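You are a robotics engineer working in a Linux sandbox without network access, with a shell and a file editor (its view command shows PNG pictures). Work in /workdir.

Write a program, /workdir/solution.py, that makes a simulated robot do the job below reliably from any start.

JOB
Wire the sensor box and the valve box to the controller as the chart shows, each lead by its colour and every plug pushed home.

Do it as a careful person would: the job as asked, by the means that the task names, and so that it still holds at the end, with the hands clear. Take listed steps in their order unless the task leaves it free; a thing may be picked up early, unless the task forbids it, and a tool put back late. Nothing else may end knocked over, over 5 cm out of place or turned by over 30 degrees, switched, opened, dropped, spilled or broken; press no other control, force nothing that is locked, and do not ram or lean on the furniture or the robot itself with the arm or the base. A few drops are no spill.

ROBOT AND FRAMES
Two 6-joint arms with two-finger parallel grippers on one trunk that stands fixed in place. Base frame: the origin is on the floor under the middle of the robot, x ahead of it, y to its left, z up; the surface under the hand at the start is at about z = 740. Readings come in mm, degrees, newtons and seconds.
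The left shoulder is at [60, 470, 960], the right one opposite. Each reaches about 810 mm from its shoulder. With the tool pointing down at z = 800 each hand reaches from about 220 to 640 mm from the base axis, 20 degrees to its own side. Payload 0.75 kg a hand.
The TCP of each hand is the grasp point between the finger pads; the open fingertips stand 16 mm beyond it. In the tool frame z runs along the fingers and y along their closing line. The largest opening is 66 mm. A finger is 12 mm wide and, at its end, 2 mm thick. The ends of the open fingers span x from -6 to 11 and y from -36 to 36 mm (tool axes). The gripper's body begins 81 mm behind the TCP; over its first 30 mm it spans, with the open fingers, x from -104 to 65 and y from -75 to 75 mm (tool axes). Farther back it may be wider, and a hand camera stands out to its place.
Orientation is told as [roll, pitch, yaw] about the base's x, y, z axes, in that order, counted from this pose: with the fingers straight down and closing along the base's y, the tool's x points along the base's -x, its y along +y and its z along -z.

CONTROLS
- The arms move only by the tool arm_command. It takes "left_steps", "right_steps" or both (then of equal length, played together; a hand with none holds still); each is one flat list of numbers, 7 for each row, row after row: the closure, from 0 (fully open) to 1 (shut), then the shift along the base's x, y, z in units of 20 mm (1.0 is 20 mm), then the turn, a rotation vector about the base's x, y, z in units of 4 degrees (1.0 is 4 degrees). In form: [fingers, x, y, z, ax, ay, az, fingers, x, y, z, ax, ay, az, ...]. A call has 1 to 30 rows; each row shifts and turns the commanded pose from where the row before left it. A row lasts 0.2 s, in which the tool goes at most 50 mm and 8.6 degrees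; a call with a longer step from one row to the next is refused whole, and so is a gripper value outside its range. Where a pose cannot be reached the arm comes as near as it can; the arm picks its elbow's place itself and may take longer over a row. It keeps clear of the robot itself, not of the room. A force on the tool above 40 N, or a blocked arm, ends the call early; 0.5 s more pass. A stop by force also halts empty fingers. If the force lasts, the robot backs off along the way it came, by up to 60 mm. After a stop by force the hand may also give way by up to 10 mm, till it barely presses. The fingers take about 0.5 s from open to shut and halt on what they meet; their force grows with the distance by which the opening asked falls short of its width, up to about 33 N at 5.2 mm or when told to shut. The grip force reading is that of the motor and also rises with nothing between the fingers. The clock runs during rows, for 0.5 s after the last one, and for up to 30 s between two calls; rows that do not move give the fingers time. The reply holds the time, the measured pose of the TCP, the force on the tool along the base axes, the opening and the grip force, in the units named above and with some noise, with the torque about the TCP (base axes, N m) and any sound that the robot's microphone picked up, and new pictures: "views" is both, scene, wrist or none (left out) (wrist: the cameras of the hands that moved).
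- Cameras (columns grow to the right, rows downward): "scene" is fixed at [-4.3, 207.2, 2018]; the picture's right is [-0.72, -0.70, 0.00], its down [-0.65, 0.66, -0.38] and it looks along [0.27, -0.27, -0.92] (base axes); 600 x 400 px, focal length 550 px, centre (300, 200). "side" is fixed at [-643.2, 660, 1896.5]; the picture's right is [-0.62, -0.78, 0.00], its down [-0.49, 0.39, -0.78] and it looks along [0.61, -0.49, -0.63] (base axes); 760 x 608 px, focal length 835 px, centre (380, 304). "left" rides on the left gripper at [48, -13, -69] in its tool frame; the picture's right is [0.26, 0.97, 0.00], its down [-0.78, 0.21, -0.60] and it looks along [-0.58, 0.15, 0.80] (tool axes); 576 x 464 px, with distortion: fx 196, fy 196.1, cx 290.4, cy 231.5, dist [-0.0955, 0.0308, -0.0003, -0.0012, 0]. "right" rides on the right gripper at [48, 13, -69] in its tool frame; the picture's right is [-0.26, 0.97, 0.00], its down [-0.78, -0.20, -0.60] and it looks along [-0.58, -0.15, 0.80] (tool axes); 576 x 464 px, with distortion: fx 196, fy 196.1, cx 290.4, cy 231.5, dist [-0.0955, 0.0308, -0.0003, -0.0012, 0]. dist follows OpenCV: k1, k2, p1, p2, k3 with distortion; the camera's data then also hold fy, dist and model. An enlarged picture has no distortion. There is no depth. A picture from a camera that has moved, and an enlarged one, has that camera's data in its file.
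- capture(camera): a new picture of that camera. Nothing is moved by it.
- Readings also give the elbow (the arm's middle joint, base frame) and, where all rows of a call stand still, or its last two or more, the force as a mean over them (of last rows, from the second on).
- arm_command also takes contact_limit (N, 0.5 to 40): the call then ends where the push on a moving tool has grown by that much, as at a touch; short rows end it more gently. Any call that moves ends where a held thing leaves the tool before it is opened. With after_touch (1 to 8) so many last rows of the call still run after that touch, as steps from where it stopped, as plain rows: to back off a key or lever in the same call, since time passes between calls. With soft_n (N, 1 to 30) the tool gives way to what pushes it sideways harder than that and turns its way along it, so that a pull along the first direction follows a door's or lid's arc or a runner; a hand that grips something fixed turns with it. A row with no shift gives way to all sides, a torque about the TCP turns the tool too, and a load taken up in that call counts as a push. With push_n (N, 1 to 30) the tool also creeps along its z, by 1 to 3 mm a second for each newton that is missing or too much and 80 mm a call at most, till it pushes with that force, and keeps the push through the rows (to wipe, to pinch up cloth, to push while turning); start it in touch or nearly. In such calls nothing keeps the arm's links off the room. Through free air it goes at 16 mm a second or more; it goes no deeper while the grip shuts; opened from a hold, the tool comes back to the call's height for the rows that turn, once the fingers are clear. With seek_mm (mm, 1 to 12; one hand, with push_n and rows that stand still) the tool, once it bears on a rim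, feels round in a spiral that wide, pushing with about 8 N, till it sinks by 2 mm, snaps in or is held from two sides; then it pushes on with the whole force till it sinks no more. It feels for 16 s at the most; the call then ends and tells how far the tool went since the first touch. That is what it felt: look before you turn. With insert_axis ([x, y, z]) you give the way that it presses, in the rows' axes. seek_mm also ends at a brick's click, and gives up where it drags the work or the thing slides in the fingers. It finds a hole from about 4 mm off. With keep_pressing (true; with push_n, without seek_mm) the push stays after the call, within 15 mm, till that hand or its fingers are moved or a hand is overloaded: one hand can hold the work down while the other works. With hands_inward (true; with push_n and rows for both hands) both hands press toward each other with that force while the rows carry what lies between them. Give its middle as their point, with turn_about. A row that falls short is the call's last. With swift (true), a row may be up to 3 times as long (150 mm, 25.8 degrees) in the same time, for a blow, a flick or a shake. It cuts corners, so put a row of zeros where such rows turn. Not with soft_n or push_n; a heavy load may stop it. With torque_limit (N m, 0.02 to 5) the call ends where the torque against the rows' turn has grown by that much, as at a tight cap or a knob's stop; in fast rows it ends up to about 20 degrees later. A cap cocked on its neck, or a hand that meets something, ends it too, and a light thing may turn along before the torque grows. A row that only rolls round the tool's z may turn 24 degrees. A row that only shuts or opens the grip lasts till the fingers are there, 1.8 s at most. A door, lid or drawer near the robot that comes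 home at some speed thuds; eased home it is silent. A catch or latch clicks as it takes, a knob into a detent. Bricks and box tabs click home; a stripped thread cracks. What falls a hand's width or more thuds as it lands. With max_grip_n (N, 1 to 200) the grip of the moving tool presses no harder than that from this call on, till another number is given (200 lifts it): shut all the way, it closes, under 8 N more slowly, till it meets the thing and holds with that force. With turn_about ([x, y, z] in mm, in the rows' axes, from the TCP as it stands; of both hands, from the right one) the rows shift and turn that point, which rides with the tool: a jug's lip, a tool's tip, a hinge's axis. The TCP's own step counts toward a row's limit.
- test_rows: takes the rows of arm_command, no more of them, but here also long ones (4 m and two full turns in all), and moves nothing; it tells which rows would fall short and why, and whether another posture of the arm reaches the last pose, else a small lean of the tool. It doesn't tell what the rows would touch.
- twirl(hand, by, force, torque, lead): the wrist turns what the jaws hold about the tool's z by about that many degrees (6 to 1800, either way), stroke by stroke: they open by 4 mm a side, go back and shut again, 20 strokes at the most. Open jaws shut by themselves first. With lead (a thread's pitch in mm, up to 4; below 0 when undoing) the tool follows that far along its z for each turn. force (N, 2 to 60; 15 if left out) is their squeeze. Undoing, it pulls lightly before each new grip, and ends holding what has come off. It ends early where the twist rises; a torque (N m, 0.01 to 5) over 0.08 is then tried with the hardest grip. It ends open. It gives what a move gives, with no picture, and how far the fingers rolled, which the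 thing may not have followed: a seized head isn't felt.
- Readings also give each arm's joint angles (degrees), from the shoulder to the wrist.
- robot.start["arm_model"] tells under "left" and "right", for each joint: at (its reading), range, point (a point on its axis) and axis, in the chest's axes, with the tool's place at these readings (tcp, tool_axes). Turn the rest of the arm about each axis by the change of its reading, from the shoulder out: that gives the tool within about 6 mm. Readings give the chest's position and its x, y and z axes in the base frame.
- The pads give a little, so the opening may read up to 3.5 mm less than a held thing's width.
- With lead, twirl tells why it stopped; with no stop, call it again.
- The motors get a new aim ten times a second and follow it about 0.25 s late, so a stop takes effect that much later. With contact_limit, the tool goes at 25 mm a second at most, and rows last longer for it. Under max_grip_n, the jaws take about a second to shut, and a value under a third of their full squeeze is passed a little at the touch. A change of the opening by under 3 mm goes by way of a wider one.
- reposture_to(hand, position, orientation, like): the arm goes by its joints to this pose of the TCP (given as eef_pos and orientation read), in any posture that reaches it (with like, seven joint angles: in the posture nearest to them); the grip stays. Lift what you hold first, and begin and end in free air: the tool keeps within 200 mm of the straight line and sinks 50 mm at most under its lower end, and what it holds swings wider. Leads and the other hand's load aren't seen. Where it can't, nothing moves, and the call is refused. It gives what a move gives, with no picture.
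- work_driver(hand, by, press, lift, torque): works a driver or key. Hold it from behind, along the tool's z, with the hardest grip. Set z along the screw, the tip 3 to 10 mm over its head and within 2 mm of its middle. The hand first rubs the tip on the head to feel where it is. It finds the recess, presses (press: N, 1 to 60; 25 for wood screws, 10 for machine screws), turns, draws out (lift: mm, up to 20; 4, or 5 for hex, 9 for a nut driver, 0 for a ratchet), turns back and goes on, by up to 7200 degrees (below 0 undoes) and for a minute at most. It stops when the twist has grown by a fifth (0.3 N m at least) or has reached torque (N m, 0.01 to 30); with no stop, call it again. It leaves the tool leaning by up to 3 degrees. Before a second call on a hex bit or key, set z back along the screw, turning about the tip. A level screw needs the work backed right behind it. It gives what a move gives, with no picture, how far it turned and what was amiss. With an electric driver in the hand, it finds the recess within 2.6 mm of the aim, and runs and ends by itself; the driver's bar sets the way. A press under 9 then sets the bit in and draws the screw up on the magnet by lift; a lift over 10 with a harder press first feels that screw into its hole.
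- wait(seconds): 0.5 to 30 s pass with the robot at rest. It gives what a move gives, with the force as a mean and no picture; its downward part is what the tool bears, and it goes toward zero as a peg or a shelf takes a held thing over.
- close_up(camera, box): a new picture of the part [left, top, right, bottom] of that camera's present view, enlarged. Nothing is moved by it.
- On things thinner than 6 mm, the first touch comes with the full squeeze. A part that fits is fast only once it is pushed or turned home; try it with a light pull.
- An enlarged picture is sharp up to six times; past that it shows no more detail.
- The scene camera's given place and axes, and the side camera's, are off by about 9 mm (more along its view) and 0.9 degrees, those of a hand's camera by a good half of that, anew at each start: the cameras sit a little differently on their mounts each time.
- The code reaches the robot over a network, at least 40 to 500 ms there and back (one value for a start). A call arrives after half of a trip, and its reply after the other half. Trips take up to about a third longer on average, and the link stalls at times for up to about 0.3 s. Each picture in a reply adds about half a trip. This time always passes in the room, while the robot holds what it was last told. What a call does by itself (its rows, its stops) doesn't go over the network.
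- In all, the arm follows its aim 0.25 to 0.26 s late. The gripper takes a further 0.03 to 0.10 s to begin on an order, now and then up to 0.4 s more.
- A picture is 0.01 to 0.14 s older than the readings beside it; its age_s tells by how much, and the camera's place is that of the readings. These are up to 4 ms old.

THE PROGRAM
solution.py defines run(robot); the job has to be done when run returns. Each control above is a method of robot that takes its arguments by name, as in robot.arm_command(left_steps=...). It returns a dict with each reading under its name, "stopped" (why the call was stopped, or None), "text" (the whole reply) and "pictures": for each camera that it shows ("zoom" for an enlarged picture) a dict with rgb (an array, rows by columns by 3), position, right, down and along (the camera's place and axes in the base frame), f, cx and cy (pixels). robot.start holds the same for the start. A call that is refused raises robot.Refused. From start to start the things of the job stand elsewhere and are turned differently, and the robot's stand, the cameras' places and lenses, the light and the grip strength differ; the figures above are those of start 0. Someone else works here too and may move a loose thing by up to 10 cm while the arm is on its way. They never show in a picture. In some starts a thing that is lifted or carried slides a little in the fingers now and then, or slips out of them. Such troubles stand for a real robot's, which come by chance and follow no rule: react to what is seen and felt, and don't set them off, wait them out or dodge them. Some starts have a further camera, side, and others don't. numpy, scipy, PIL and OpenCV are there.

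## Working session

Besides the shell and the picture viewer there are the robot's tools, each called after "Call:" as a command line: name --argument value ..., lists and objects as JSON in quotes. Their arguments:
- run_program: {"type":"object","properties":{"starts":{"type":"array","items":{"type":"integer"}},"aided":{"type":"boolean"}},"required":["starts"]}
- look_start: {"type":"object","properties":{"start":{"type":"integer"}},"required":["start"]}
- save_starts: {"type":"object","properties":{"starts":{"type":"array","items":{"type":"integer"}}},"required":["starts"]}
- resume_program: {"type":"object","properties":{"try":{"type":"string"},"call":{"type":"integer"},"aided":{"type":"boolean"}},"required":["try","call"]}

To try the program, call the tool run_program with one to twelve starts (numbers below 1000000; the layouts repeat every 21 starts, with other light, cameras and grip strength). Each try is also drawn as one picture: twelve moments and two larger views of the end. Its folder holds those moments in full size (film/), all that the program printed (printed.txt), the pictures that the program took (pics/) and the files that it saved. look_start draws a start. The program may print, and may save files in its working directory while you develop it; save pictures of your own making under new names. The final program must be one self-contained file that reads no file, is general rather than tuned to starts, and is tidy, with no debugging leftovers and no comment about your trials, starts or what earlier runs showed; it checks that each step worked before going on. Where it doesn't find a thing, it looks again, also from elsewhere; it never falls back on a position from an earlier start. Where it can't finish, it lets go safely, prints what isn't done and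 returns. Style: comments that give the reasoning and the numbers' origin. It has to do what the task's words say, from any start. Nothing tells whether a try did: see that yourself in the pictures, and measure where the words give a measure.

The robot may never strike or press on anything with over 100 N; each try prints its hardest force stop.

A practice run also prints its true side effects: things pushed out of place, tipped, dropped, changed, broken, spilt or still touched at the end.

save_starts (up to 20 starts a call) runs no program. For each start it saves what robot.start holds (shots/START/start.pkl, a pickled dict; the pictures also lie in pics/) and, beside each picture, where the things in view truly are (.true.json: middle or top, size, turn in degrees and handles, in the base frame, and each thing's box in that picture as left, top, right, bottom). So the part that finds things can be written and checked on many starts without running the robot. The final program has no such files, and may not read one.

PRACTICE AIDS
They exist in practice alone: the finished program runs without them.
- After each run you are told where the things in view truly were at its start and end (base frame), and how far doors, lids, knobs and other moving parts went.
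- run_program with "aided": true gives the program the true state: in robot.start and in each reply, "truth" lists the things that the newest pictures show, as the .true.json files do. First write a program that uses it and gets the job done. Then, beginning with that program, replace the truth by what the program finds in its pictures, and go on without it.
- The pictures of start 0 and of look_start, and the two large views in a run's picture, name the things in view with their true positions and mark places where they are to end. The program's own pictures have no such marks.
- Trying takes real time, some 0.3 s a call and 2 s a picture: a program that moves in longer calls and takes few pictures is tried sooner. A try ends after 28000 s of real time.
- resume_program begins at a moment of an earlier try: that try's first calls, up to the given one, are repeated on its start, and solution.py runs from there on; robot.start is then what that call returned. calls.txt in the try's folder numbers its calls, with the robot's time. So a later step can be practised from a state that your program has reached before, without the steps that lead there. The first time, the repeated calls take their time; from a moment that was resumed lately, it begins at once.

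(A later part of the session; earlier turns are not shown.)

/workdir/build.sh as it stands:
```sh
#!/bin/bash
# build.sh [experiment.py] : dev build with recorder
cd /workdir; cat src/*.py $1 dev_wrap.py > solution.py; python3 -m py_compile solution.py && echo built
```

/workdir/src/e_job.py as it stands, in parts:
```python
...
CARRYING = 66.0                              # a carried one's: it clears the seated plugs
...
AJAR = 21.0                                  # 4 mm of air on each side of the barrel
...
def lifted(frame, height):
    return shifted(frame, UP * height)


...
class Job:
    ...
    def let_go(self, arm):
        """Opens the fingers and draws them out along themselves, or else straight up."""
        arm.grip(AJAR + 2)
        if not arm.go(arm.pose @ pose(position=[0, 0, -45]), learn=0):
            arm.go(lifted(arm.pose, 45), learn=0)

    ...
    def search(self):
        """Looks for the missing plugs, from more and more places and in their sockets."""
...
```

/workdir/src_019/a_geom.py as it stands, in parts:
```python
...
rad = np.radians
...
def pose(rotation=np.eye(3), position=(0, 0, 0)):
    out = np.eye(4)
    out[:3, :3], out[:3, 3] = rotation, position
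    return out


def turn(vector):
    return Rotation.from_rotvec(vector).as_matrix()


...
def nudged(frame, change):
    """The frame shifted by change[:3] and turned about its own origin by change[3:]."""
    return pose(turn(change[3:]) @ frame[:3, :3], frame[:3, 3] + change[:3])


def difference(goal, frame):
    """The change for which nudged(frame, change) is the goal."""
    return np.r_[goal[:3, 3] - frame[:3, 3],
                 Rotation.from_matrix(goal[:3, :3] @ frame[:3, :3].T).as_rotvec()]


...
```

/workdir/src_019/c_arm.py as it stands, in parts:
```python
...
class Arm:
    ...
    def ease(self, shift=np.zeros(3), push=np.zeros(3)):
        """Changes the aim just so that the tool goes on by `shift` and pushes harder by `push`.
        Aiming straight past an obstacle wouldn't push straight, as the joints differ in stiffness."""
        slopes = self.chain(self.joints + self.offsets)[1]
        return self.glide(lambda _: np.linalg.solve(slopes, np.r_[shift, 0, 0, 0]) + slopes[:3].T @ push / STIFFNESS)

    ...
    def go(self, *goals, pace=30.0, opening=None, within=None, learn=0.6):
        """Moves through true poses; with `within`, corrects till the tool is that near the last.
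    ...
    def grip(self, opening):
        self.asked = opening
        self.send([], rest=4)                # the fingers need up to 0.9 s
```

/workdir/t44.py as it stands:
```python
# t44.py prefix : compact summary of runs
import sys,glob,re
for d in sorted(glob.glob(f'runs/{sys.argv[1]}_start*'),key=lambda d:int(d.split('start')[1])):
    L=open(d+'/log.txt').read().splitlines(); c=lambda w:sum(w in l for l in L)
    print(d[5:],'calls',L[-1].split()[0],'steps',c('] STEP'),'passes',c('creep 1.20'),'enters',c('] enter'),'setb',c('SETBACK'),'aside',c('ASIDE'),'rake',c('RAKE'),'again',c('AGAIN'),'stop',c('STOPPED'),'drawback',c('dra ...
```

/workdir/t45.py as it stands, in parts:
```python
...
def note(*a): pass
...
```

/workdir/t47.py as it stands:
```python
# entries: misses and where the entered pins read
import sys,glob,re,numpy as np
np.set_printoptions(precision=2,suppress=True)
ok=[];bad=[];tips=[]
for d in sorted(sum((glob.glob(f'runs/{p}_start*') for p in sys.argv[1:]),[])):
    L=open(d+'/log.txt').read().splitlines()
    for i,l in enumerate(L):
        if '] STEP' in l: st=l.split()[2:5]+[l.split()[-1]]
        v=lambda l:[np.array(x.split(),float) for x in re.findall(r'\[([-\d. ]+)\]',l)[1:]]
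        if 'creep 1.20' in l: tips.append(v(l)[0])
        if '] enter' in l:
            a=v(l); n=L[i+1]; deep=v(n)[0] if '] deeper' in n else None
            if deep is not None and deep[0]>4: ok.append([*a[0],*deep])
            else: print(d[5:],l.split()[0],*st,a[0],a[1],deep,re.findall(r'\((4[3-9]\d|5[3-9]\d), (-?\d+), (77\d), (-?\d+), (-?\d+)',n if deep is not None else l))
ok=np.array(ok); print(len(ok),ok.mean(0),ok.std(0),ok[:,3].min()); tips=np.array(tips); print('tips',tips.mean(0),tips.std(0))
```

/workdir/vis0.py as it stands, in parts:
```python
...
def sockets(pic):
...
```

Call:
run_program --starts '[100,101,102,113,134,155,207,318]' --aided true

```text
start 100: the program ran to its end; ended at 608 s after 288 calls; force stops 0; side effects: none; picture: runs/020_start100/film.png
truly, at the start (base frame, mm): red lab lead middle [305.0, 137.0, 743.0]; red lab plug middle [381.0, 214.0, 746.0], turned -60.0 degrees; red lab plug middle [411.0, 163.0, 746.0], turned -61.0 degrees; yellow lab lead middle [309.0, 109.0, 745.0]; yellow lab plug middle [415.0, 113.0, 747.0], turned -103.0 degrees; yellow lab plug middle [405.0, 55.0, 746.0], turned -104.0 degrees; green lab lead middle [280.0, -109.0, 743.0]; green lab plug middle [388.0, -115.0, 746.0], turned -109.0 degrees; green lab plug middle [369.0, -171.0, 746.0], turned -109.0 degrees; blue lab lead middle [279.0, -255.0, 743.0]; blue lab plug middle [383.0, -222.0, 746.0], turned -89.0 degrees; blue lab plug middle [384.0, -282.0, 746.0], turned -88.0 degrees
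truly, at the end (base frame, mm): red lab lead middle [361.0, 198.0, 761.0]; red lab plug middle [450.0, 240.0, 776.0], turned -90.0 degrees; red lab plug middle [450.0, 103.0, 776.0], turned 92.0 degrees; yellow lab lead middle [352.0, 102.0, 757.0]; yellow lab plug middle [450.0, 190.0, 776.0], turned -89.0 degrees; yellow lab plug middle [450.0, 13.0, 776.0], turned -91.0 degrees; green lab lead middle [353.0, -122.0, 756.0]; green lab plug middle [450.0, -33.0, 776.0], turned -90.0 degrees; green lab plug middle [450.0, -210.0, 776.0], turned -90.0 degrees; blue lab lead middle [349.0, -190.0, 757.0]; blue lab plug middle [450.0, -123.0, 776.0], turned -90.0 degrees; blue lab plug middle [450.0, -260.0, 776.0], turned -90.0 degrees; pressure gauge middle [320.0, 605.0, 765.0], turned -90.0 degrees; orange t-shirt middle [389.0, -673.0, 764.0], its own corners (two of the hem, then the upper outer ends) [[321.0, -684.0, 741.0], [346.0, -681.0, 742.0], [422.0, -719.0, 741.0], [314.0, -564.0, 741.0]], the middle of its top edge [435.0, -624.0, 742.0], 21% lying open; clamp bar middle [485.0, 695.0, 744.0], turned -90.0 degrees
Done: all plugs snapped home, and are seen in their sockets.

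start 101: the program ran to its end; ended at 559 s after 276 calls; force stops 0; side effects: none; picture: runs/020_start101/film.png
truly, at the start (base frame, mm): red lab lead middle [304.0, 332.0, 743.0]; red lab plug middle [412.0, 334.0, 746.0], turned -105.0 degrees; red lab plug middle [397.0, 276.0, 746.0], turned -105.0 degrees; yellow lab lead middle [256.0, 109.0, 743.0]; yellow lab plug middle [362.0, 127.0, 746.0], turned -97.0 degrees; yellow lab plug middle [356.0, 67.0, 746.0], turned -97.0 degrees; green lab lead middle [268.0, -71.0, 743.0]; green lab plug middle [373.0, -45.0, 746.0], turned -92.0 degrees; green lab plug middle [371.0, -105.0, 746.0], turned -92.0 degrees; blue lab lead middle [280.0, -282.0, 743.0]; blue lab plug middle [369.0, -219.0, 746.0], turned -71.0 degrees; blue lab plug middle [388.0, -276.0, 746.0], turned -71.0 degrees; wiring chart middle [670.0, 64.0, 873.0], turned -83.0 degrees
truly, at the end (base frame, mm): red lab lead middle [350.0, 222.0, 757.0]; red lab plug middle [450.0, 290.0, 776.0], turned -90.0 degrees; red lab plug middle [450.0, 153.0, 776.0], turned -90.0 degrees; yellow lab lead middle [352.0, 152.0, 760.0]; yellow lab plug middle [450.0, 240.0, 776.0], turned -90.0 degrees; yellow lab plug middle [450.0, 63.0, 776.0], turned -91.0 degrees; green lab lead middle [353.0, -71.0, 756.0]; green lab plug middle [450.0, 17.0, 776.0], turned -90.0 degrees; green lab plug middle [450.0, -160.0, 775.0], turned -90.0 degrees; blue lab lead middle [349.0, -141.0, 757.0]; blue lab plug middle [450.0, -73.0, 776.0], turned -89.0 degrees; blue lab plug middle [450.0, -210.0, 775.0], turned -90.0 degrees; orange t-shirt middle [389.0, -623.0, 764.0], its own corners (two of the hem, then the upper outer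 ends) [[321.0, -634.0, 741.0], [346.0, -632.0, 742.0], [422.0, -669.0, 741.0], [314.0, -514.0, 741.0]], the middle of its top edge [435.0, -574.0, 742.0], 21% lying open; pressure gauge middle [320.0, 655.0, 765.0], turned -90.0 degrees; clamp bar middle [485.0, 745.0, 744.0], turned -90.0 degrees
Done: all plugs snapped home, and are seen in their sockets.

start 102: the program ran to its end; ended at 643 s after 291 calls; force stops 0; side effects: none; picture: runs/020_start102/film.png
truly, at the start (base frame, mm): red lab lead middle [301.0, 292.0, 743.0]; red lab plug middle [410.0, 285.0, 746.0], turned -110.0 degrees; red lab plug middle [389.0, 229.0, 746.0], turned -110.0 degrees; yellow lab lead middle [247.0, 100.0, 743.0]; yellow lab plug middle [351.0, 68.0, 746.0], turned -124.0 degrees; yellow lab plug middle [318.0, 18.0, 746.0], turned -124.0 degrees; green lab lead middle [279.0, -136.0, 744.0]; green lab plug middle [349.0, -51.0, 746.0], turned -55.0 degrees; green lab plug middle [381.0, -102.0, 746.0], turned -58.0 degrees; blue lab lead middle [293.0, -193.0, 744.0]; blue lab plug middle [398.0, -160.0, 746.0], turned -84.0 degrees; blue lab plug middle [397.0, -217.0, 746.0], turned -89.0 degrees; wiring chart middle [691.0, 89.0, 873.0], turned -98.0 degrees
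truly, at the end (base frame, mm): red lab lead middle [350.0, 172.0, 757.0]; red lab plug middle [450.0, 240.0, 776.0], turned -90.0 degrees; red lab plug middle [450.0, 103.0, 776.0], turned -90.0 degrees; yellow lab lead middle [352.0, 102.0, 759.0]; yellow lab plug middle [450.0, 190.0, 776.0], turned -90.0 degrees; yellow lab plug middle [450.0, 13.0, 776.0], turned -90.0 degrees; green lab lead middle [352.0, -120.0, 758.0]; green lab plug middle [450.0, -33.0, 776.0], turned -89.0 degrees; green lab plug middle [450.0, -210.0, 776.0], turned -91.0 degrees; blue lab lead middle [355.0, -205.0, 755.0]; blue lab plug middle [450.0, -123.0, 776.0], turned -90.0 degrees; blue lab plug middle [450.0, -260.0, 776.0], turned -91.0 degrees; pressure gauge middle [320.0, 605.0, 765.0], turned -90.0 degrees; orange t-shirt middle [389.0, -673.0, 764.0], its own corners (two of the hem, then the upper outer ends) [[321.0, -684.0, 741.0], [346.0, -681.0, 742.0], [422.0, -719.0, 741.0], [314.0, -564.0, 741.0]], the middle of its top edge [435.0, -624.0, 742.0], 21% lying open; clamp bar middle [485.0, 695.0, 744.0], turned -90.0 degrees
Done: all plugs snapped home, and are seen in their sockets.

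start 113: the program ran to its end; ended at 603 s after 300 calls; force stops 0; side effects: none; picture: runs/020_start113/film.png
truly, at the start (base frame, mm): red lab lead middle [364.0, 152.0, 743.0]; red lab plug middle [428.0, 236.0, 746.0], turned -53.0 degrees; red lab plug middle [472.0, 189.0, 746.0], turned -59.0 degrees; yellow lab lead middle [430.0, 176.0, 750.0]; yellow lab plug middle [488.0, 114.0, 746.0], turned 52.0 degrees; yellow lab plug middle [467.0, 75.0, 746.0], turned 15.0 degrees; green lab lead middle [343.0, -10.0, 743.0]; green lab plug middle [451.0, -5.0, 746.0], turned -103.0 degrees; green lab plug middle [437.0, -63.0, 746.0], turned -103.0 degrees; blue lab lead middle [269.0, -262.0, 743.0]; blue lab plug middle [339.0, -179.0, 746.0], turned -57.0 degrees; blue lab plug middle [372.0, -229.0, 746.0], turned -56.0 degrees
truly, at the end (base frame, mm): red lab lead middle [400.0, 173.0, 756.0]; red lab plug middle [501.0, 240.0, 776.0], turned -90.0 degrees; red lab plug middle [500.0, 103.0, 776.0], turned -91.0 degrees; yellow lab lead middle [402.0, 101.0, 760.0]; yellow lab plug middle [500.0, 190.0, 776.0], turned -90.0 degrees; yellow lab plug middle [500.0, 13.0, 776.0], turned -91.0 degrees; green lab lead middle [403.0, -122.0, 757.0]; green lab plug middle [500.0, -33.0, 776.0], turned -89.0 degrees; green lab plug middle [500.0, -210.0, 776.0], turned -90.0 degrees; blue lab lead middle [399.0, -192.0, 757.0]; blue lab plug middle [500.0, -123.0, 776.0], turned -89.0 degrees; blue lab plug middle [500.0, -260.0, 776.0], turned -89.0 degrees; pressure gauge middle [370.0, 605.0, 765.0], turned -90.0 degrees; orange t-shirt middle [439.0, -673.0, 764.0], its own corners (two of the hem, then the upper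 outer ends) [[371.0, -684.0, 741.0], [396.0, -682.0, 742.0], [472.0, -719.0, 741.0], [364.0, -564.0, 741.0]], the middle of its top edge [485.0, -624.0, 742.0], 21% lying open; clamp bar middle [535.0, 695.0, 744.0], turned -90.0 degrees
Done: all plugs snapped home, and are seen in their sockets.

start 134: the program ran to its end; ended at 616 s after 306 calls; force stops 0; side effects: none; picture: runs/020_start134/film.png
truly, at the start (base frame, mm): red lab lead middle [364.0, 152.0, 743.0]; red lab plug middle [428.0, 236.0, 746.0], turned -53.0 degrees; red lab plug middle [472.0, 189.0, 746.0], turned -59.0 degrees; yellow lab lead middle [430.0, 176.0, 750.0]; yellow lab plug middle [488.0, 114.0, 746.0], turned 52.0 degrees; yellow lab plug middle [467.0, 75.0, 746.0], turned 15.0 degrees; green lab lead middle [343.0, -10.0, 743.0]; green lab plug middle [451.0, -5.0, 746.0], turned -103.0 degrees; green lab plug middle [437.0, -63.0, 746.0], turned -103.0 degrees; blue lab lead middle [269.0, -262.0, 743.0]; blue lab plug middle [339.0, -179.0, 746.0], turned -57.0 degrees; blue lab plug middle [372.0, -229.0, 746.0], turned -56.0 degrees; wiring chart middle [746.0, -38.0, 873.0], turned -85.0 degrees
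truly, at the end (base frame, mm): red lab lead middle [400.0, 175.0, 756.0]; red lab plug middle [500.0, 240.0, 776.0], turned -90.0 degrees; red lab plug middle [500.0, 103.0, 776.0], turned -91.0 degrees; yellow lab lead middle [402.0, 100.0, 759.0]; yellow lab plug middle [500.0, 190.0, 776.0], turned -90.0 degrees; yellow lab plug middle [500.0, 13.0, 776.0], turned -91.0 degrees; green lab lead middle [403.0, -122.0, 756.0]; green lab plug middle [500.0, -33.0, 776.0], turned -89.0 degrees; green lab plug middle [500.0, -210.0, 776.0], turned -90.0 degrees; blue lab lead middle [399.0, -191.0, 757.0]; blue lab plug middle [500.0, -123.0, 776.0], turned -90.0 degrees; blue lab plug middle [500.0, -260.0, 776.0], turned -90.0 degrees; pressure gauge middle [370.0, 605.0, 765.0], turned -90.0 degrees; orange t-shirt middle [439.0, -673.0, 764.0], its own corners (two of the hem, then the upper outer ends) [[371.0, -684.0, 741.0], [396.0, -682.0, 742.0], [472.0, -719.0, 741.0], [364.0, -564.0, 741.0]], the middle of its top edge [485.0, -624.0, 742.0], 21% lying open; clamp bar middle [535.0, 695.0, 744.0], turned -90.0 degrees
Done: all plugs snapped home, and are seen in their sockets.

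start 155: the program ran to its end; ended at 655 s after 293 calls; force stops 0; side effects: none; picture: runs/020_start155/film.png
truly, at the start (base frame, mm): red lab lead middle [364.0, 152.0, 743.0]; red lab plug middle [428.0, 236.0, 746.0], turned -53.0 degrees; red lab plug middle [472.0, 189.0, 746.0], turned -59.0 degrees; yellow lab lead middle [430.0, 176.0, 750.0]; yellow lab plug middle [488.0, 114.0, 746.0], turned 52.0 degrees; yellow lab plug middle [467.0, 75.0, 746.0], turned 15.0 degrees; green lab lead middle [343.0, -10.0, 743.0]; green lab plug middle [451.0, -5.0, 746.0], turned -103.0 degrees; green lab plug middle [437.0, -63.0, 746.0], turned -103.0 degrees; blue lab lead middle [269.0, -262.0, 743.0]; blue lab plug middle [339.0, -179.0, 746.0], turned -57.0 degrees; blue lab plug middle [372.0, -229.0, 746.0], turned -56.0 degrees; wiring chart middle [746.0, -38.0, 873.0], turned -85.0 degrees
truly, at the end (base frame, mm): red lab lead middle [400.0, 172.0, 757.0]; red lab plug middle [501.0, 240.0, 776.0], turned -90.0 degrees; red lab plug middle [500.0, 103.0, 776.0], turned -91.0 degrees; yellow lab lead middle [427.0, 114.0, 767.0]; yellow lab plug middle [500.0, 190.0, 776.0], turned 90.0 degrees; yellow lab plug middle [500.0, 13.0, 776.0], turned 89.0 degrees; green lab lead middle [402.0, -122.0, 757.0]; green lab plug middle [500.0, -33.0, 776.0], turned -89.0 degrees; green lab plug middle [500.0, -210.0, 776.0], turned -91.0 degrees; blue lab lead middle [399.0, -191.0, 757.0]; blue lab plug middle [500.0, -123.0, 776.0], turned -89.0 degrees; blue lab plug middle [500.0, -260.0, 776.0], turned -90.0 degrees; pressure gauge middle [370.0, 605.0, 765.0], turned -90.0 degrees; orange t-shirt middle [439.0, -673.0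, 764.0], its own corners (two of the hem, then the upper outer ends) [[371.0, -684.0, 741.0], [396.0, -682.0, 742.0], [472.0, -719.0, 741.0], [364.0, -564.0, 741.0]], the middle of its top edge [485.0, -624.0, 742.0], 21% lying open; clamp bar middle [535.0, 695.0, 744.0], turned -90.0 degrees
Done: all plugs snapped home, and are seen in their sockets.

start 207: the program ran to its end; ended at 583 s after 283 calls; force stops 0; side effects: none; picture: runs/020_start207/film.png
truly, at the start (base frame, mm): red lab lead middle [302.0, 292.0, 743.0]; red lab plug middle [410.0, 285.0, 746.0], turned -110.0 degrees; red lab plug middle [389.0, 229.0, 746.0], turned -110.0 degrees; yellow lab lead middle [247.0, 100.0, 743.0]; yellow lab plug middle [351.0, 68.0, 746.0], turned -124.0 degrees; yellow lab plug middle [318.0, 18.0, 746.0], turned -124.0 degrees; green lab lead middle [279.0, -136.0, 744.0]; green lab plug middle [349.0, -51.0, 746.0], turned -55.0 degrees; green lab plug middle [381.0, -102.0, 746.0], turned -58.0 degrees; blue lab lead middle [293.0, -193.0, 744.0]; blue lab plug middle [398.0, -160.0, 746.0], turned -84.0 degrees; blue lab plug middle [397.0, -218.0, 746.0], turned -89.0 degrees; wiring chart middle [691.0, 88.0, 873.0], turned -98.0 degrees
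truly, at the end (base frame, mm): red lab lead middle [350.0, 172.0, 757.0]; red lab plug middle [450.0, 240.0, 776.0], turned -90.0 degrees; red lab plug middle [450.0, 103.0, 776.0], turned -91.0 degrees; yellow lab lead middle [351.0, 102.0, 761.0]; yellow lab plug middle [450.0, 190.0, 776.0], turned -90.0 degrees; yellow lab plug middle [450.0, 13.0, 776.0], turned -92.0 degrees; green lab lead middle [352.0, -120.0, 757.0]; green lab plug middle [450.0, -33.0, 776.0], turned -90.0 degrees; green lab plug middle [450.0, -210.0, 776.0], turned -91.0 degrees; blue lab lead middle [353.0, -184.0, 769.0]; blue lab plug middle [450.0, -123.0, 776.0], turned -89.0 degrees; blue lab plug middle [450.0, -260.0, 776.0], turned -91.0 degrees; pressure gauge middle [320.0, 605.0, 765.0], turned -90.0 degrees; orange t-shirt middle [389.0, -673.0, 764.0], its own corners (two of the hem, then the upper outer ends) [[321.0, -684.0, 741.0], [346.0, -682.0, 742.0], [422.0, -719.0, 741.0], [314.0, -564.0, 741.0]], the middle of its top edge [435.0, -624.0, 742.0], 21% lying open; clamp bar middle [485.0, 695.0, 744.0], turned -90.0 degrees
Done: all plugs snapped home, and are seen in their sockets.

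start 318: the program ran to its end; ended at 555 s after 268 calls; force stops 0; side effects: none; picture: runs/020_start318/film.png
truly, at the start (base frame, mm): red lab lead middle [325.0, 384.0, 743.0]; red lab plug middle [442.0, 399.0, 746.0], turned -95.0 degrees; red lab plug middle [413.0, 338.0, 746.0], turned -98.0 degrees; yellow lab lead middle [353.0, 262.0, 743.0]; yellow lab plug middle [465.0, 257.0, 746.0], turned -104.0 degrees; yellow lab plug middle [443.0, 213.0, 746.0], turned -105.0 degrees; green lab lead middle [313.0, -47.0, 743.0]; green lab plug middle [386.0, 32.0, 746.0], turned -58.0 degrees; green lab plug middle [418.0, -19.0, 746.0], turned -58.0 degrees; blue lab lead middle [283.0, -158.0, 744.0]; blue lab plug middle [386.0, -124.0, 746.0], turned -86.0 degrees; blue lab plug middle [389.0, -183.0, 746.0], turned -89.0 degrees; wiring chart middle [731.0, -25.0, 873.0], turned -89.0 degrees
truly, at the end (base frame, mm): red lab lead middle [400.0, 272.0, 757.0]; red lab plug middle [501.0, 340.0, 776.0], turned -90.0 degrees; red lab plug middle [500.0, 203.0, 776.0], turned -91.0 degrees; yellow lab lead middle [403.0, 202.0, 757.0]; yellow lab plug middle [500.0, 290.0, 776.0], turned -90.0 degrees; yellow lab plug middle [500.0, 113.0, 776.0], turned -91.0 degrees; green lab lead middle [403.0, -22.0, 756.0]; green lab plug middle [500.0, 67.0, 776.0], turned -90.0 degrees; green lab plug middle [500.0, -110.0, 776.0], turned -90.0 degrees; blue lab lead middle [399.0, -91.0, 758.0]; blue lab plug middle [500.0, -23.0, 776.0], turned -89.0 degrees; blue lab plug middle [500.0, -160.0, 776.0], turned -89.0 degrees; orange t-shirt middle [439.0, -573.0, 764.0], its own corners (two of the hem, then the upper outer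 ends) [[371.0, -584.0, 741.0], [396.0, -581.0, 742.0], [472.0, -619.0, 741.0], [364.0, -464.0, 741.0]], the middle of its top edge [485.0, -524.0, 742.0], 21% lying open; pressure gauge middle [370.0, 705.0, 765.0], turned -90.0 degrees
Done: all plugs snapped home, and are seen in their sockets.
```

```bash
cd /workdir; python3 t44.py 020 | cut -c1-150; python3 t47.py 020 | tail -12; grep -h "slip" runs/020*/log.txt runs/019*/log.txt | python3 -c "
import sys,re,numpy as np
A=[]
for l in sys.stdin:
    m=re.search(r'slip \[([^\]]*)\] rim ([0-9.]+)',l)
    if m: A.append([*map(float,m[1].split()),float(m[2])])
    else: print(l[:100])
A=np.array(A); np.set_printoptions(precision=2,suppress=True,linewidth=200)
print(len(A)); print(np.percentile(A,[0,2,10,50,90,98,100],axis=0))
"; grep -h " gap " runs/020*/log.txt runs/019*/log.txt | awk '$5>0{print $4}' | sort -n | awk '{a[NR]=$1}END{print NR,a[1],a[int(NR*.1)],a[int(NR/2)],a[int(NR*.9)],a[NR-1],a[NR]}'; grep -h "HEARD" runs/020*/log.txt runs/019*/log.txt | cut -d' ' -f2- | sort | uniq -c; cat runs/020_start155/printed.txt
```

```text
020_start100 calls [288] steps 9 passes 9 enters 8 setb 1 aside 1 rake 0 again 0 stop 0 drawback 0 heldNone 0 put 1 snapF ['17', '17', '15', '15', '17
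020_start101 calls [276] steps 8 passes 8 enters 8 setb 0 aside 0 rake 0 again 0 stop 0 drawback 0 heldNone 0 put 0 snapF ['15', '17', '19', '17', '17
020_start102 calls [291] steps 9 passes 9 enters 8 setb 1 aside 1 rake 1 again 0 stop 0 drawback 1 heldNone 0 put 0 snapF ['15', '19', '17', '15', '17
020_start113 calls [300] steps 9 passes 8 enters 8 setb 1 aside 1 rake 0 again 0 stop 0 drawback 0 heldNone 0 put 1 snapF ['17', '15', '17', '17', '17
020_start134 calls [306] steps 9 passes 9 enters 9 setb 1 aside 1 rake 0 again 0 stop 0 drawback 0 heldNone 0 put 1 snapF ['17', '15', '15', '17', '19
020_start155 calls [293] steps 9 passes 9 enters 8 setb 1 aside 1 rake 0 again 0 stop 0 drawback 0 heldNone 0 put 1 snapF ['17', '15', '15', '17', '15
020_start207 calls [283] steps 9 passes 9 enters 8 setb 1 aside 1 rake 1 again 0 stop 0 drawback 1 heldNone 0 put 0 snapF ['15', '17', '17', '15', '15
020_start318 calls [268] steps 8 passes 8 enters 8 setb 0 aside 0 rake 0 again 0 stop 0 drawback 0 heldNone 0 put 0 snapF ['17', '17', '17', '17', '17
020_start134 [212] yellow 4 left 25.00 [-1.2  -0.49  1.09] [ 1.25 -1.01 -0.29] [ 1.7  -1.28 -0.84] [('488', '11', '775', '0', '1')]
020_start134 [240] red 2 left 25.00 [-1.73 -0.74 -0.56] [ 1.53 -0.65 -1.04] [ 1.98 -0.98 -1.42] [('488', '101', '775', '0', '0')]
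63 [-1.32 -0.11  0.39  5.67  0.06 -0.62] [0.59 0.46 0.53 0.94 0.42 0.34] 4.11
tips [-1.31 -0.15  0.36] [0.61 0.52 0.57]
154
[[-4.22 -0.28 -1.29 -0.58 -3.15 -1.22  0.31]
 [-2.54 -0.21 -1.08 -0.51 -1.53 -1.1   0.39]
 [-1.91 -0.11 -0.49 -0.38 -0.49 -0.85  0.75]
 [-0.66  0.01  0.47  0.02  0.79  0.05  1.  ]
 [ 0.33  0.11  1.55  0.38  1.87  0.87  1.  ]
 [ 0.85  0.21  2.72  0.64  6.51  1.36  1.  ]
 [ 1.12  0.24  4.93  0.72 19.01  1.52  1.  ]]
152 0.30 0.67 1.09 1.60 2.06 2.42
    152 HEARD snap
Done: all plugs snapped home, and are seen in their sockets.
```

```bash
cd /workdir; cat > exp9.py <<'E'

# ---- development only: injected faults
_N = {'wire': 0, 'done': set()}
_wire, _carry, _push, _lah, _enter = Job.wire, Job.carry, Job.push, Job.look_at_held, Job.enter
def _once(k, n):
    if len(_JOB[0].seated) == n and k not in _N['done']:
        _N['done'].add(k); note('INJECT', k); return True
def _drop(arm):
    arm.grip(AJAR); arm.grip(0)
def _carry2(s, arm, held, goal, **o):
    if 'within' in o and _once('drop in carry', 1):
        ends = [lifted(f, s.row.table + CARRYING - (f @ held)[2, 3]) for f in (arm.pose, goal)]
        arm.go(ends[0], nudged(ends[0], 0.6 * difference(ends[1], ends[0]))); _drop(arm); return False
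    ok = _carry(s, arm, held, goal, **o)
    if 'within' in o and (_once('drop at socket', 2) or _once('drop at socket 2', 6)):
        _drop(arm); return False
    return ok
def _push2(s, arm, held, socket, idle):
    if _once('left half in', 4):
        arm.ease(push=6 * s.row.sockets[socket][:3, 0]); arm.ease(push=-5 * s.row.sockets[socket][:3, 0])
        s.let_go(arm); arm.grip(0); return False
    return _push(s, arm, held, socket, idle)
def _lah2(s, arm, colour, held, socket):
    seen = _lah(s, arm, colour, held, socket)
    if seen is not None and _once('slide', 7):
        return seen @ pose(turn([0, rad(5), 0]), [-2, 0, -1.5])
    return seen
Job.carry, Job.push, Job.look_at_held = _carry2, _push2, _lah2
E
./build.sh exp9.py
```

```text
built
```

Call:
run_program --starts '[421,437,452,466]' --aided true

```text
start 421: the program ran to its end; ended at 896 s after 412 calls; force stops 0; side effects: none; picture: runs/021_start421/film.png
truly, at the start (base frame, mm): red lab lead middle [349.0, 183.0, 743.0]; red lab plug middle [428.0, 258.0, 746.0], turned -63.0 degrees; red lab plug middle [456.0, 204.0, 746.0], turned -63.0 degrees; yellow lab lead middle [317.0, 67.0, 743.0]; yellow lab plug middle [402.0, 134.0, 746.0], turned -67.0 degrees; yellow lab plug middle [425.0, 79.0, 746.0], turned -67.0 degrees; green lab lead middle [275.0, -2.0, 744.0]; green lab plug middle [382.0, 12.0, 746.0], turned -99.0 degrees; green lab plug middle [375.0, -49.0, 746.0], turned -97.0 degrees; blue lab lead middle [350.0, -212.0, 743.0]; blue lab plug middle [452.0, -176.0, 746.0], turned -86.0 degrees; blue lab plug middle [455.0, -235.0, 746.0], turned -86.0 degrees
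truly, at the end (base frame, mm): red lab lead middle [399.0, 223.0, 757.0]; red lab plug middle [500.0, 290.0, 776.0], turned -90.0 degrees; red lab plug middle [500.0, 153.0, 776.0], turned -91.0 degrees; yellow lab lead middle [402.0, 151.0, 761.0]; yellow lab plug middle [501.0, 240.0, 776.0], turned -90.0 degrees; yellow lab plug middle [500.0, 63.0, 776.0], turned -91.0 degrees; green lab lead middle [401.0, -72.0, 762.0]; green lab plug middle [500.0, 17.0, 776.0], turned -89.0 degrees; green lab plug middle [500.0, -160.0, 776.0], turned -90.0 degrees; blue lab lead middle [399.0, -141.0, 757.0]; blue lab plug middle [500.0, -73.0, 776.0], turned -90.0 degrees; blue lab plug middle [500.0, -210.0, 776.0], turned -90.0 degrees; orange t-shirt middle [439.0, -623.0, 764.0], its own corners (two of the hem, then the upper outer ends) [[371.0, -634.0, 741.0], [396.0, -632.0, 742.0], [472.0, -669.0, 741.0], [364.0, -514.0, 741.0]], the middle of its top edge [485.0, -574.0, 742.0], 21% lying open; pressure gauge middle [370.0, 655.0, 765.0], turned -90.0 degrees
Done: all plugs snapped home, and are seen in their sockets.

start 437: the program ran to its end; ended at 752 s after 369 calls; force stops 0; side effects: none; picture: runs/021_start437/film.png
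truly, at the start (base frame, mm): red lab lead middle [304.0, 332.0, 743.0]; red lab plug middle [412.0, 334.0, 746.0], turned -105.0 degrees; red lab plug middle [397.0, 276.0, 746.0], turned -105.0 degrees; yellow lab lead middle [256.0, 109.0, 743.0]; yellow lab plug middle [362.0, 127.0, 746.0], turned -97.0 degrees; yellow lab plug middle [356.0, 67.0, 746.0], turned -97.0 degrees; green lab lead middle [268.0, -71.0, 743.0]; green lab plug middle [373.0, -45.0, 746.0], turned -92.0 degrees; green lab plug middle [371.0, -105.0, 746.0], turned -92.0 degrees; blue lab lead middle [280.0, -282.0, 743.0]; blue lab plug middle [369.0, -219.0, 746.0], turned -71.0 degrees; blue lab plug middle [388.0, -276.0, 746.0], turned -71.0 degrees; wiring chart middle [670.0, 64.0, 873.0], turned -83.0 degrees
truly, at the end (base frame, mm): red lab lead middle [350.0, 222.0, 756.0]; red lab plug middle [450.0, 290.0, 776.0], turned -90.0 degrees; red lab plug middle [450.0, 153.0, 776.0], turned -90.0 degrees; yellow lab lead middle [352.0, 152.0, 759.0]; yellow lab plug middle [450.0, 240.0, 776.0], turned -90.0 degrees; yellow lab plug middle [450.0, 63.0, 776.0], turned -91.0 degrees; green lab lead middle [353.0, -71.0, 756.0]; green lab plug middle [450.0, 18.0, 776.0], turned -90.0 degrees; green lab plug middle [450.0, -160.0, 776.0], turned -90.0 degrees; blue lab lead middle [349.0, -141.0, 757.0]; blue lab plug middle [450.0, -73.0, 776.0], turned -90.0 degrees; blue lab plug middle [450.0, -210.0, 776.0], turned -90.0 degrees; orange t-shirt middle [389.0, -623.0, 764.0], its own corners (two of the hem, then the upper outer ends) [[321.0, -634.0, 741.0], [346.0, -631.0, 742.0], [422.0, -669.0, 741.0], [314.0, -514.0, 741.0]], the middle of its top edge [435.0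, -574.0, 742.0], 21% lying open; pressure gauge middle [320.0, 655.0, 765.0], turned -90.0 degrees
Done: all plugs snapped home, and are seen in their sockets.

start 452: the program ran to its end; ended at 877 s after 361 calls; force stops 0; side effects: none; picture: runs/021_start452/film.png
truly, at the start (base frame, mm): red lab lead middle [300.0, 320.0, 743.0]; red lab plug middle [408.0, 330.0, 746.0], turned -101.0 degrees; red lab plug middle [396.0, 271.0, 746.0], turned -101.0 degrees; yellow lab lead middle [346.0, 33.0, 743.0]; yellow lab plug middle [437.0, 91.0, 746.0], turned -74.0 degrees; yellow lab plug middle [454.0, 33.0, 746.0], turned -74.0 degrees; green lab lead middle [362.0, -140.0, 743.0]; green lab plug middle [436.0, -62.0, 746.0], turned -56.0 degrees; green lab plug middle [469.0, -112.0, 746.0], turned -56.0 degrees; blue lab lead middle [317.0, -244.0, 743.0]; blue lab plug middle [411.0, -190.0, 746.0], turned -77.0 degrees; blue lab plug middle [425.0, -249.0, 746.0], turned -77.0 degrees; wiring chart middle [714.0, -34.0, 873.0], turned -94.0 degrees
truly, at the end (base frame, mm): red lab lead middle [400.0, 221.0, 757.0]; red lab plug middle [500.0, 290.0, 776.0], turned -90.0 degrees; red lab plug middle [500.0, 153.0, 776.0], turned -91.0 degrees; yellow lab lead middle [401.0, 152.0, 760.0]; yellow lab plug middle [500.0, 240.0, 776.0], turned -89.0 degrees; yellow lab plug middle [500.0, 63.0, 776.0], turned -92.0 degrees; green lab lead middle [402.0, -69.0, 757.0]; green lab plug middle [500.0, 18.0, 776.0], turned -90.0 degrees; green lab plug middle [500.0, -160.0, 776.0], turned -90.0 degrees; blue lab lead middle [399.0, -141.0, 758.0]; blue lab plug middle [500.0, -73.0, 776.0], turned -89.0 degrees; blue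 lab plug middle [500.0, -210.0, 776.0], turned -89.0 degrees; pressure gauge middle [370.0, 655.0, 765.0], turned -90.0 degrees; orange t-shirt middle [439.0, -623.0, 764.0], its own corners (two of the hem, then the upper outer ends) [[371.0, -634.0, 741.0], [396.0, -632.0, 742.0], [472.0, -669.0, 741.0], [364.0, -514.0, 741.0]], the middle of its top edge [485.0, -574.0, 742.0], 21% lying open
Done: all plugs snapped home, and are seen in their sockets.

start 466: the program ran to its end; ended at 807 s after 376 calls; force stops 0; side effects: none; picture: runs/021_start466/film.png
truly, at the start (base frame, mm): red lab lead middle [346.0, 245.0, 743.0]; red lab plug middle [431.0, 312.0, 746.0], turned -68.0 degrees; red lab plug middle [454.0, 256.0, 746.0], turned -68.0 degrees; yellow lab lead middle [320.0, 83.0, 744.0]; yellow lab plug middle [413.0, 142.0, 746.0], turned -74.0 degrees; yellow lab plug middle [427.0, 84.0, 746.0], turned -74.0 degrees; green lab lead middle [304.0, 8.0, 744.0]; green lab plug middle [409.0, -20.0, 746.0], turned -119.0 degrees; green lab plug middle [379.0, -71.0, 746.0], turned -121.0 degrees; blue lab lead middle [333.0, -124.0, 743.0]; blue lab plug middle [441.0, -128.0, 746.0], turned -109.0 degrees; blue lab plug middle [422.0, -185.0, 746.0], turned -108.0 degrees; wiring chart middle [713.0, 92.0, 873.0], turned -93.0 degrees
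truly, at the end (base frame, mm): red lab lead middle [399.0, 223.0, 757.0]; red lab plug middle [500.0, 290.0, 776.0], turned -90.0 degrees; red lab plug middle [500.0, 153.0, 776.0], turned -91.0 degrees; yellow lab lead middle [406.0, 133.0, 763.0]; yellow lab plug middle [500.0, 240.0, 776.0], turned -89.0 degrees; yellow lab plug middle [500.0, 62.0, 776.0], turned -90.0 degrees; green lab lead middle [411.0, -45.0, 761.0]; green lab plug middle [500.0, 18.0, 776.0], turned -91.0 degrees; green lab plug middle [500.0, -160.0, 776.0], turned -90.0 degrees; blue lab lead middle [400.0, -141.0, 756.0]; blue lab plug middle [500.0, -73.0, 776.0], turned -89.0 degrees; blue lab plug middle [500.0, -210.0, 776.0], turned -90.0 degrees; pressure gauge middle [370.0, 655.0, 765.0], turned -90.0 degrees; orange t-shirt middle [439.0, -623.0, 764.0], its own corners (two of the hem, then the upper outer ends) [[371.0, -634.0, 741.0], [396.0, -631.0, 742.0], [472.0, -669.0, 741.0], [364.0, -514.0, 741.0]], the middle of its top edge [485.0, -574.0, 742.0], 21% lying open
Done: all plugs snapped home, and are seen in their sockets.
```

```bash
cd /workdir; python3 t44.py 021 | cut -c1-130; for s in 421 437 452 466; do echo == $s; grep -E "INJECT|STEP|ASIDE|RAKE|AGAIN|SETBACK|put down|STOPPED|HEARD p|grip " runs/021_start$s/log.txt | grep -v -E "grip 1[01]\." | cut -c1-70 | tr '\n' ';' | sed 's/  */ /g; s/\.[0-9][0-9]*//g'; echo; done
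```

```text
021_start421 calls [412] steps 11 passes 15 enters 12 setb 4 aside 0 rake 0 again 1 stop 0 drawback 0 heldNone 0 put 0 snapF ['19'
021_start437 calls [369] steps 12 passes 11 enters 10 setb 5 aside 1 rake 1 again 1 stop 0 drawback 0 heldNone 0 put 0 snapF ['17'
021_start452 calls [361] steps 11 passes 11 enters 10 setb 4 aside 0 rake 0 again 1 stop 0 drawback 0 heldNone 0 put 0 snapF ['17'
021_start466 calls [376] steps 11 passes 10 enters 10 setb 4 aside 0 rake 0 again 1 stop 0 drawback 2 heldNone 0 put 0 snapF ['17'
== 421
[36] STEP red 0 left [422 259 748] 25;[69] STEP yellow 4 left [419 80 748] 25;[74] INJECT drop in carry;[79] SETBACK;[82] STEP yellow 4 left [447 84 748] 25;[108] STEP red 2 left [452 212 748] 25;[114] INJECT drop at socket;[118] SETBACK;[121] STEP blue 7 right [ 445 -172 749] 25;[151] STEP blue 9 right [ 451 -225 749] 25;[178] STEP green 8 right [369 -46 749. ] 25;[193] INJECT left half in;[201] SETBACK;[204] STEP yellow 1 left [397 135 748] 25;[235] STEP red 2 left [468 152 749. ] 25;[274] STEP green 5 right [386 5 748] 25;[286] INJECT drop at socket 2;[290] SETBACK;[293] STEP green 5 right [464 22 748] 25;[354] AGAIN 8 8;[362] INJECT slide;
== 437
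[36] STEP red 2 left [396 278 741] 10;[64] STEP red 0 left [413 324 741] 25;[69] INJECT drop in carry;[74] SETBACK;[77] STEP red 0 left [422 293 741] 25;[103] STEP yellow 1 left [363 128 741 ] 25;[109] INJECT drop at socket;[113] SETBACK;[116] STEP yellow 1 left [426 246 741] 25;[143] STEP yellow 4 left [362 74 741 ] 20;[168] STEP green 5 left [374 -44 741] 25;[185] INJECT left half in;[193] SETBACK;[196] STEP green 8 right [ 377 -100 741] 25;[227] STEP blue 7 right [ 370 -219 742. ] 15;[260] STEP blue 9 right [ 395 -261 741] 25;[266] INJECT drop at socket 2;[270] SETBACK;[273] STEP blue 9 None [ 433 -188 741 ] None;[273] ASIDE blue [ 433 -188 741 ] inf;[273] RAKE blue [ 433 -188 741 ] 0 [ 442 -188 752;[278] SETBACK;[281] STEP blue 9 right [ 388 -208 741] 25;[316] AGAIN 5 8;[325] INJECT slide;
== 452
[36] STEP red 2 left [388 273 744] 15;[63] STEP red 0 left [406 321 744 ] 25;[68] INJECT drop in carry;[73] SETBACK;[76] STEP red 0 left [448 297 744] 25;[102] STEP yellow 1 left [432 91 744] 25;[110] INJECT drop at socket;[114] SETBACK;[117] STEP yellow 1 left [464 243 744] 25;[150] STEP yellow 4 left [452 49 744] 25;[178] STEP green 5 right [432 -60 745] 25;[197] INJECT left half in;[205] SETBACK;[208] STEP green 8 right [ 466 -102 744] 25;[234] STEP blue 7 right [ 407 -189 745] 25;[260] STEP blue 9 right [ 428 -237 745. ] 25;[268] INJECT drop at socket 2;[272] SETBACK;[275] STEP blue 9 right [ 474 -199 745] 30;[310] AGAIN 5 6;[318] INJECT slide;
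== 466
[36] STEP yellow 4 left [426 84 743] 25;[64] STEP green 5 left [425 -35 744] 25;[69] INJECT drop in carry;[74] SETBACK;[77] STEP green 5 left [443 -9 745] 25;[104] STEP blue 9 right [ 423 -182 744] 25;[113] INJECT drop at socket;[117] SETBACK;[120] STEP blue 9 right [ 471 -206 744] 25;[146] STEP blue 7 right [ 442 -130 744] 25;[173] STEP red 2 left [454 256 744] 25;[192] INJECT left half in;[200] SETBACK;[203] STEP red 0 left [432 310 743 ] 25;[230] STEP yellow 1 left [415 143 743] 25;[266] STEP green 8 right [384 -70 744 ] 25;[282] INJECT drop at socket 2;[286] SETBACK;[289] STEP green 8 right [ 468 -146 745] 25;[324] AGAIN 2 8;[332] INJECT slide;
```

```bash
cd /workdir; awk -F'[][]' '$2>=121 && $2<=150 || $2>=235 && $2<=272 || $2>=354 && $2<=395' runs/021_start421/log.txt | grep -E "creep 1.20|creep 4.5|enter|deeper|slip|STEP|corr|push 8|AGAIN|INJ" | cut -c1-190
```

```text
[121] STEP blue 7 right [ 445.08 -172.62  749.24] 25.00
[133] corr [ 0.29  0.57 -0.53] 0.69
[133] slip [-0.26  0.08  1.78  0.08  0.52  0.19] rim 0.69 [(471, -64, 770, 0, 0), (458, -229, 746, -33, 0)]
[138]   creep 4.50 [-4.6   0.07 -0.04] [-3.1 -4.2  0.8]
[139]   creep 1.20 [-1.83  0.21 -0.15] [-4.2 -3.8  0.8]
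[140] enter [-1.83  0.21 -0.15] [0.91 1.86 0.01] [-1.3 -1.5  0.1] [(487, -71, 776, 1, 0), (457, -229, 746, -34, 0)]
[141] deeper [ 1.52  1.59 -1.21] [-5.7 -4.3  3.6] [(487, -71, 776, 0, 0), (457, -229, 746, -34, 0)]
[142] push 8 [ 7.57 -0.23 -0.36] [-3.2  1.2 -1.4] None [(494, -73, 776, 0, 0), (458, -228, 746, -34, 0)]
[235] STEP red 2 left [468.08 152.62 749.  ] 25.00
[242] corr [ 0.44 -0.6   1.32] 1.00
[242] slip [-0.66 -0.09  0.49 -0.16  1.53 -0.34] rim 1.00 [(500, 290, 776, 0, 0), (470, 144, 774, 0, 1)]
[247]   creep 4.50 [-4.99  0.03  0.95] [-3.5  1.8  0.5]
[248]   creep 1.20 [-2.25 -0.55 -0.12] [-3.   2.2  0.5]
[249] enter [-2.25 -0.55 -0.12] [ 2.02 -0.61 -1.51] [-3.2  1.6  2. ] [(500, 290, 776, 0, 0), (488, 151, 775, 0, 1)]
[250] deeper [ 2.35 -0.88 -2.4 ] [-10.3   4.5   6.2] [(500, 290, 776, 0, 0), (488, 151, 774, 0, 1)]
[251] push 8 [ 2.51 -0.73 -2.32] [-9.8  4.2  3.4] None [(500, 290, 776, 0, 0), (488, 151, 774, 0, 1)]
[255] corr [ 0.3  -0.68  1.1 ] 1.00
[255] slip [-0.   -0.   -0.1  -0.05 -1.09 -0.08] rim 1.00 [(500, 290, 776, 0, 0), (471, 146, 772, 0, 2)]
[260]   creep 4.50 [-4.23 -0.09 -0.04] [-2.3  2.   1.4]
[261]   creep 1.20 [-1.87  0.1   0.88] [-3.8  1.4  0.8]
[262] enter [-1.87  0.1   0.88] [ 1.59 -0.36  0.08] [-1.3  2.1 -0.9] [(500, 290, 776, 0, 0), (487, 152, 777, 0, 1)]
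[263] deeper [ 4.94  0.38 -1.1 ] [-3.1  2.5  1.2] [(500, 290, 776, 0, 0), (491, 152, 775, 0, 1)]
[264] push 8 [ 7.73  0.51 -1.25] [-3.  -1.7 -2.1] None [(500, 290, 776, 0, 0), (494, 153, 775, -1, 1)]
[354] corr [ 0.47  0.14 -0.66] 0.69
[354] AGAIN 8 8.52
[362] corr [ 0.38  0.52 -1.08] 0.62
[362] slip [-0.88  0.14  2.37 -0.04 -2.68 -0.09] rim 0.62 [(500, 17, 776, 2, 0), (473, -153, 772, 1, 4)]
[362] INJECT slide
[367]   creep 4.50 [-1.98  1.08  0.52] [0.  0.5 1.1]
[368]   creep 1.20 [-2.34 -1.03 -0.4 ] [-2.2 -1.5  0.8]
[373]   creep 4.50 [-4.58 -0.06  1.82] [-1.9 -1.1  0.7]
[374]   creep 1.20 [-2.04 -0.91  0.27] [-2.8 -2.1  0.9]
[375] enter [-2.04 -0.91  0.27] [-0.4   0.46 -3.87] [-2.7 -1.6 -0.5] [(500, 17, 776, 1, 0), (488, -160, 775, 1, 5)]
[377] corr [ 0.12  0.3  -0.98] 0.56
[377] slip [-2.3   0.03 -0.83  0.11 -4.9   0.24] rim 0.56 [(500, 17, 776, 1, 0), (472, -154, 773, 0, 6)]
[382]   creep 4.50 [-3.81  1.56  0.91] [-3.4 -1.8  0.3]
[383]   creep 1.20 [-2.73  0.37  1.21] [-2.9 -1.4  0.3]
[384] enter [-2.73  0.37  1.21] [ 3.16 -0.62 -0.48] [-0.7 -1.8  0.7] [(500, 17, 776, 1, 0), (489, -160, 776, 1, 0)]
[385] deeper [ 6.47 -0.51 -0.64] [-3.3 -2.   2.1] [(500, 17, 776, 1, 0), (493, -160, 776, 0, 0)]
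[386] push 8 [ 8.36 -0.63 -0.38] [-4.9  1.2  1.3] None [(500, 17, 776, 1, 0), (495, -160, 776, 0, 1)]
[395] corr [ 0.72 -0.04 -0.81] 0.69
```

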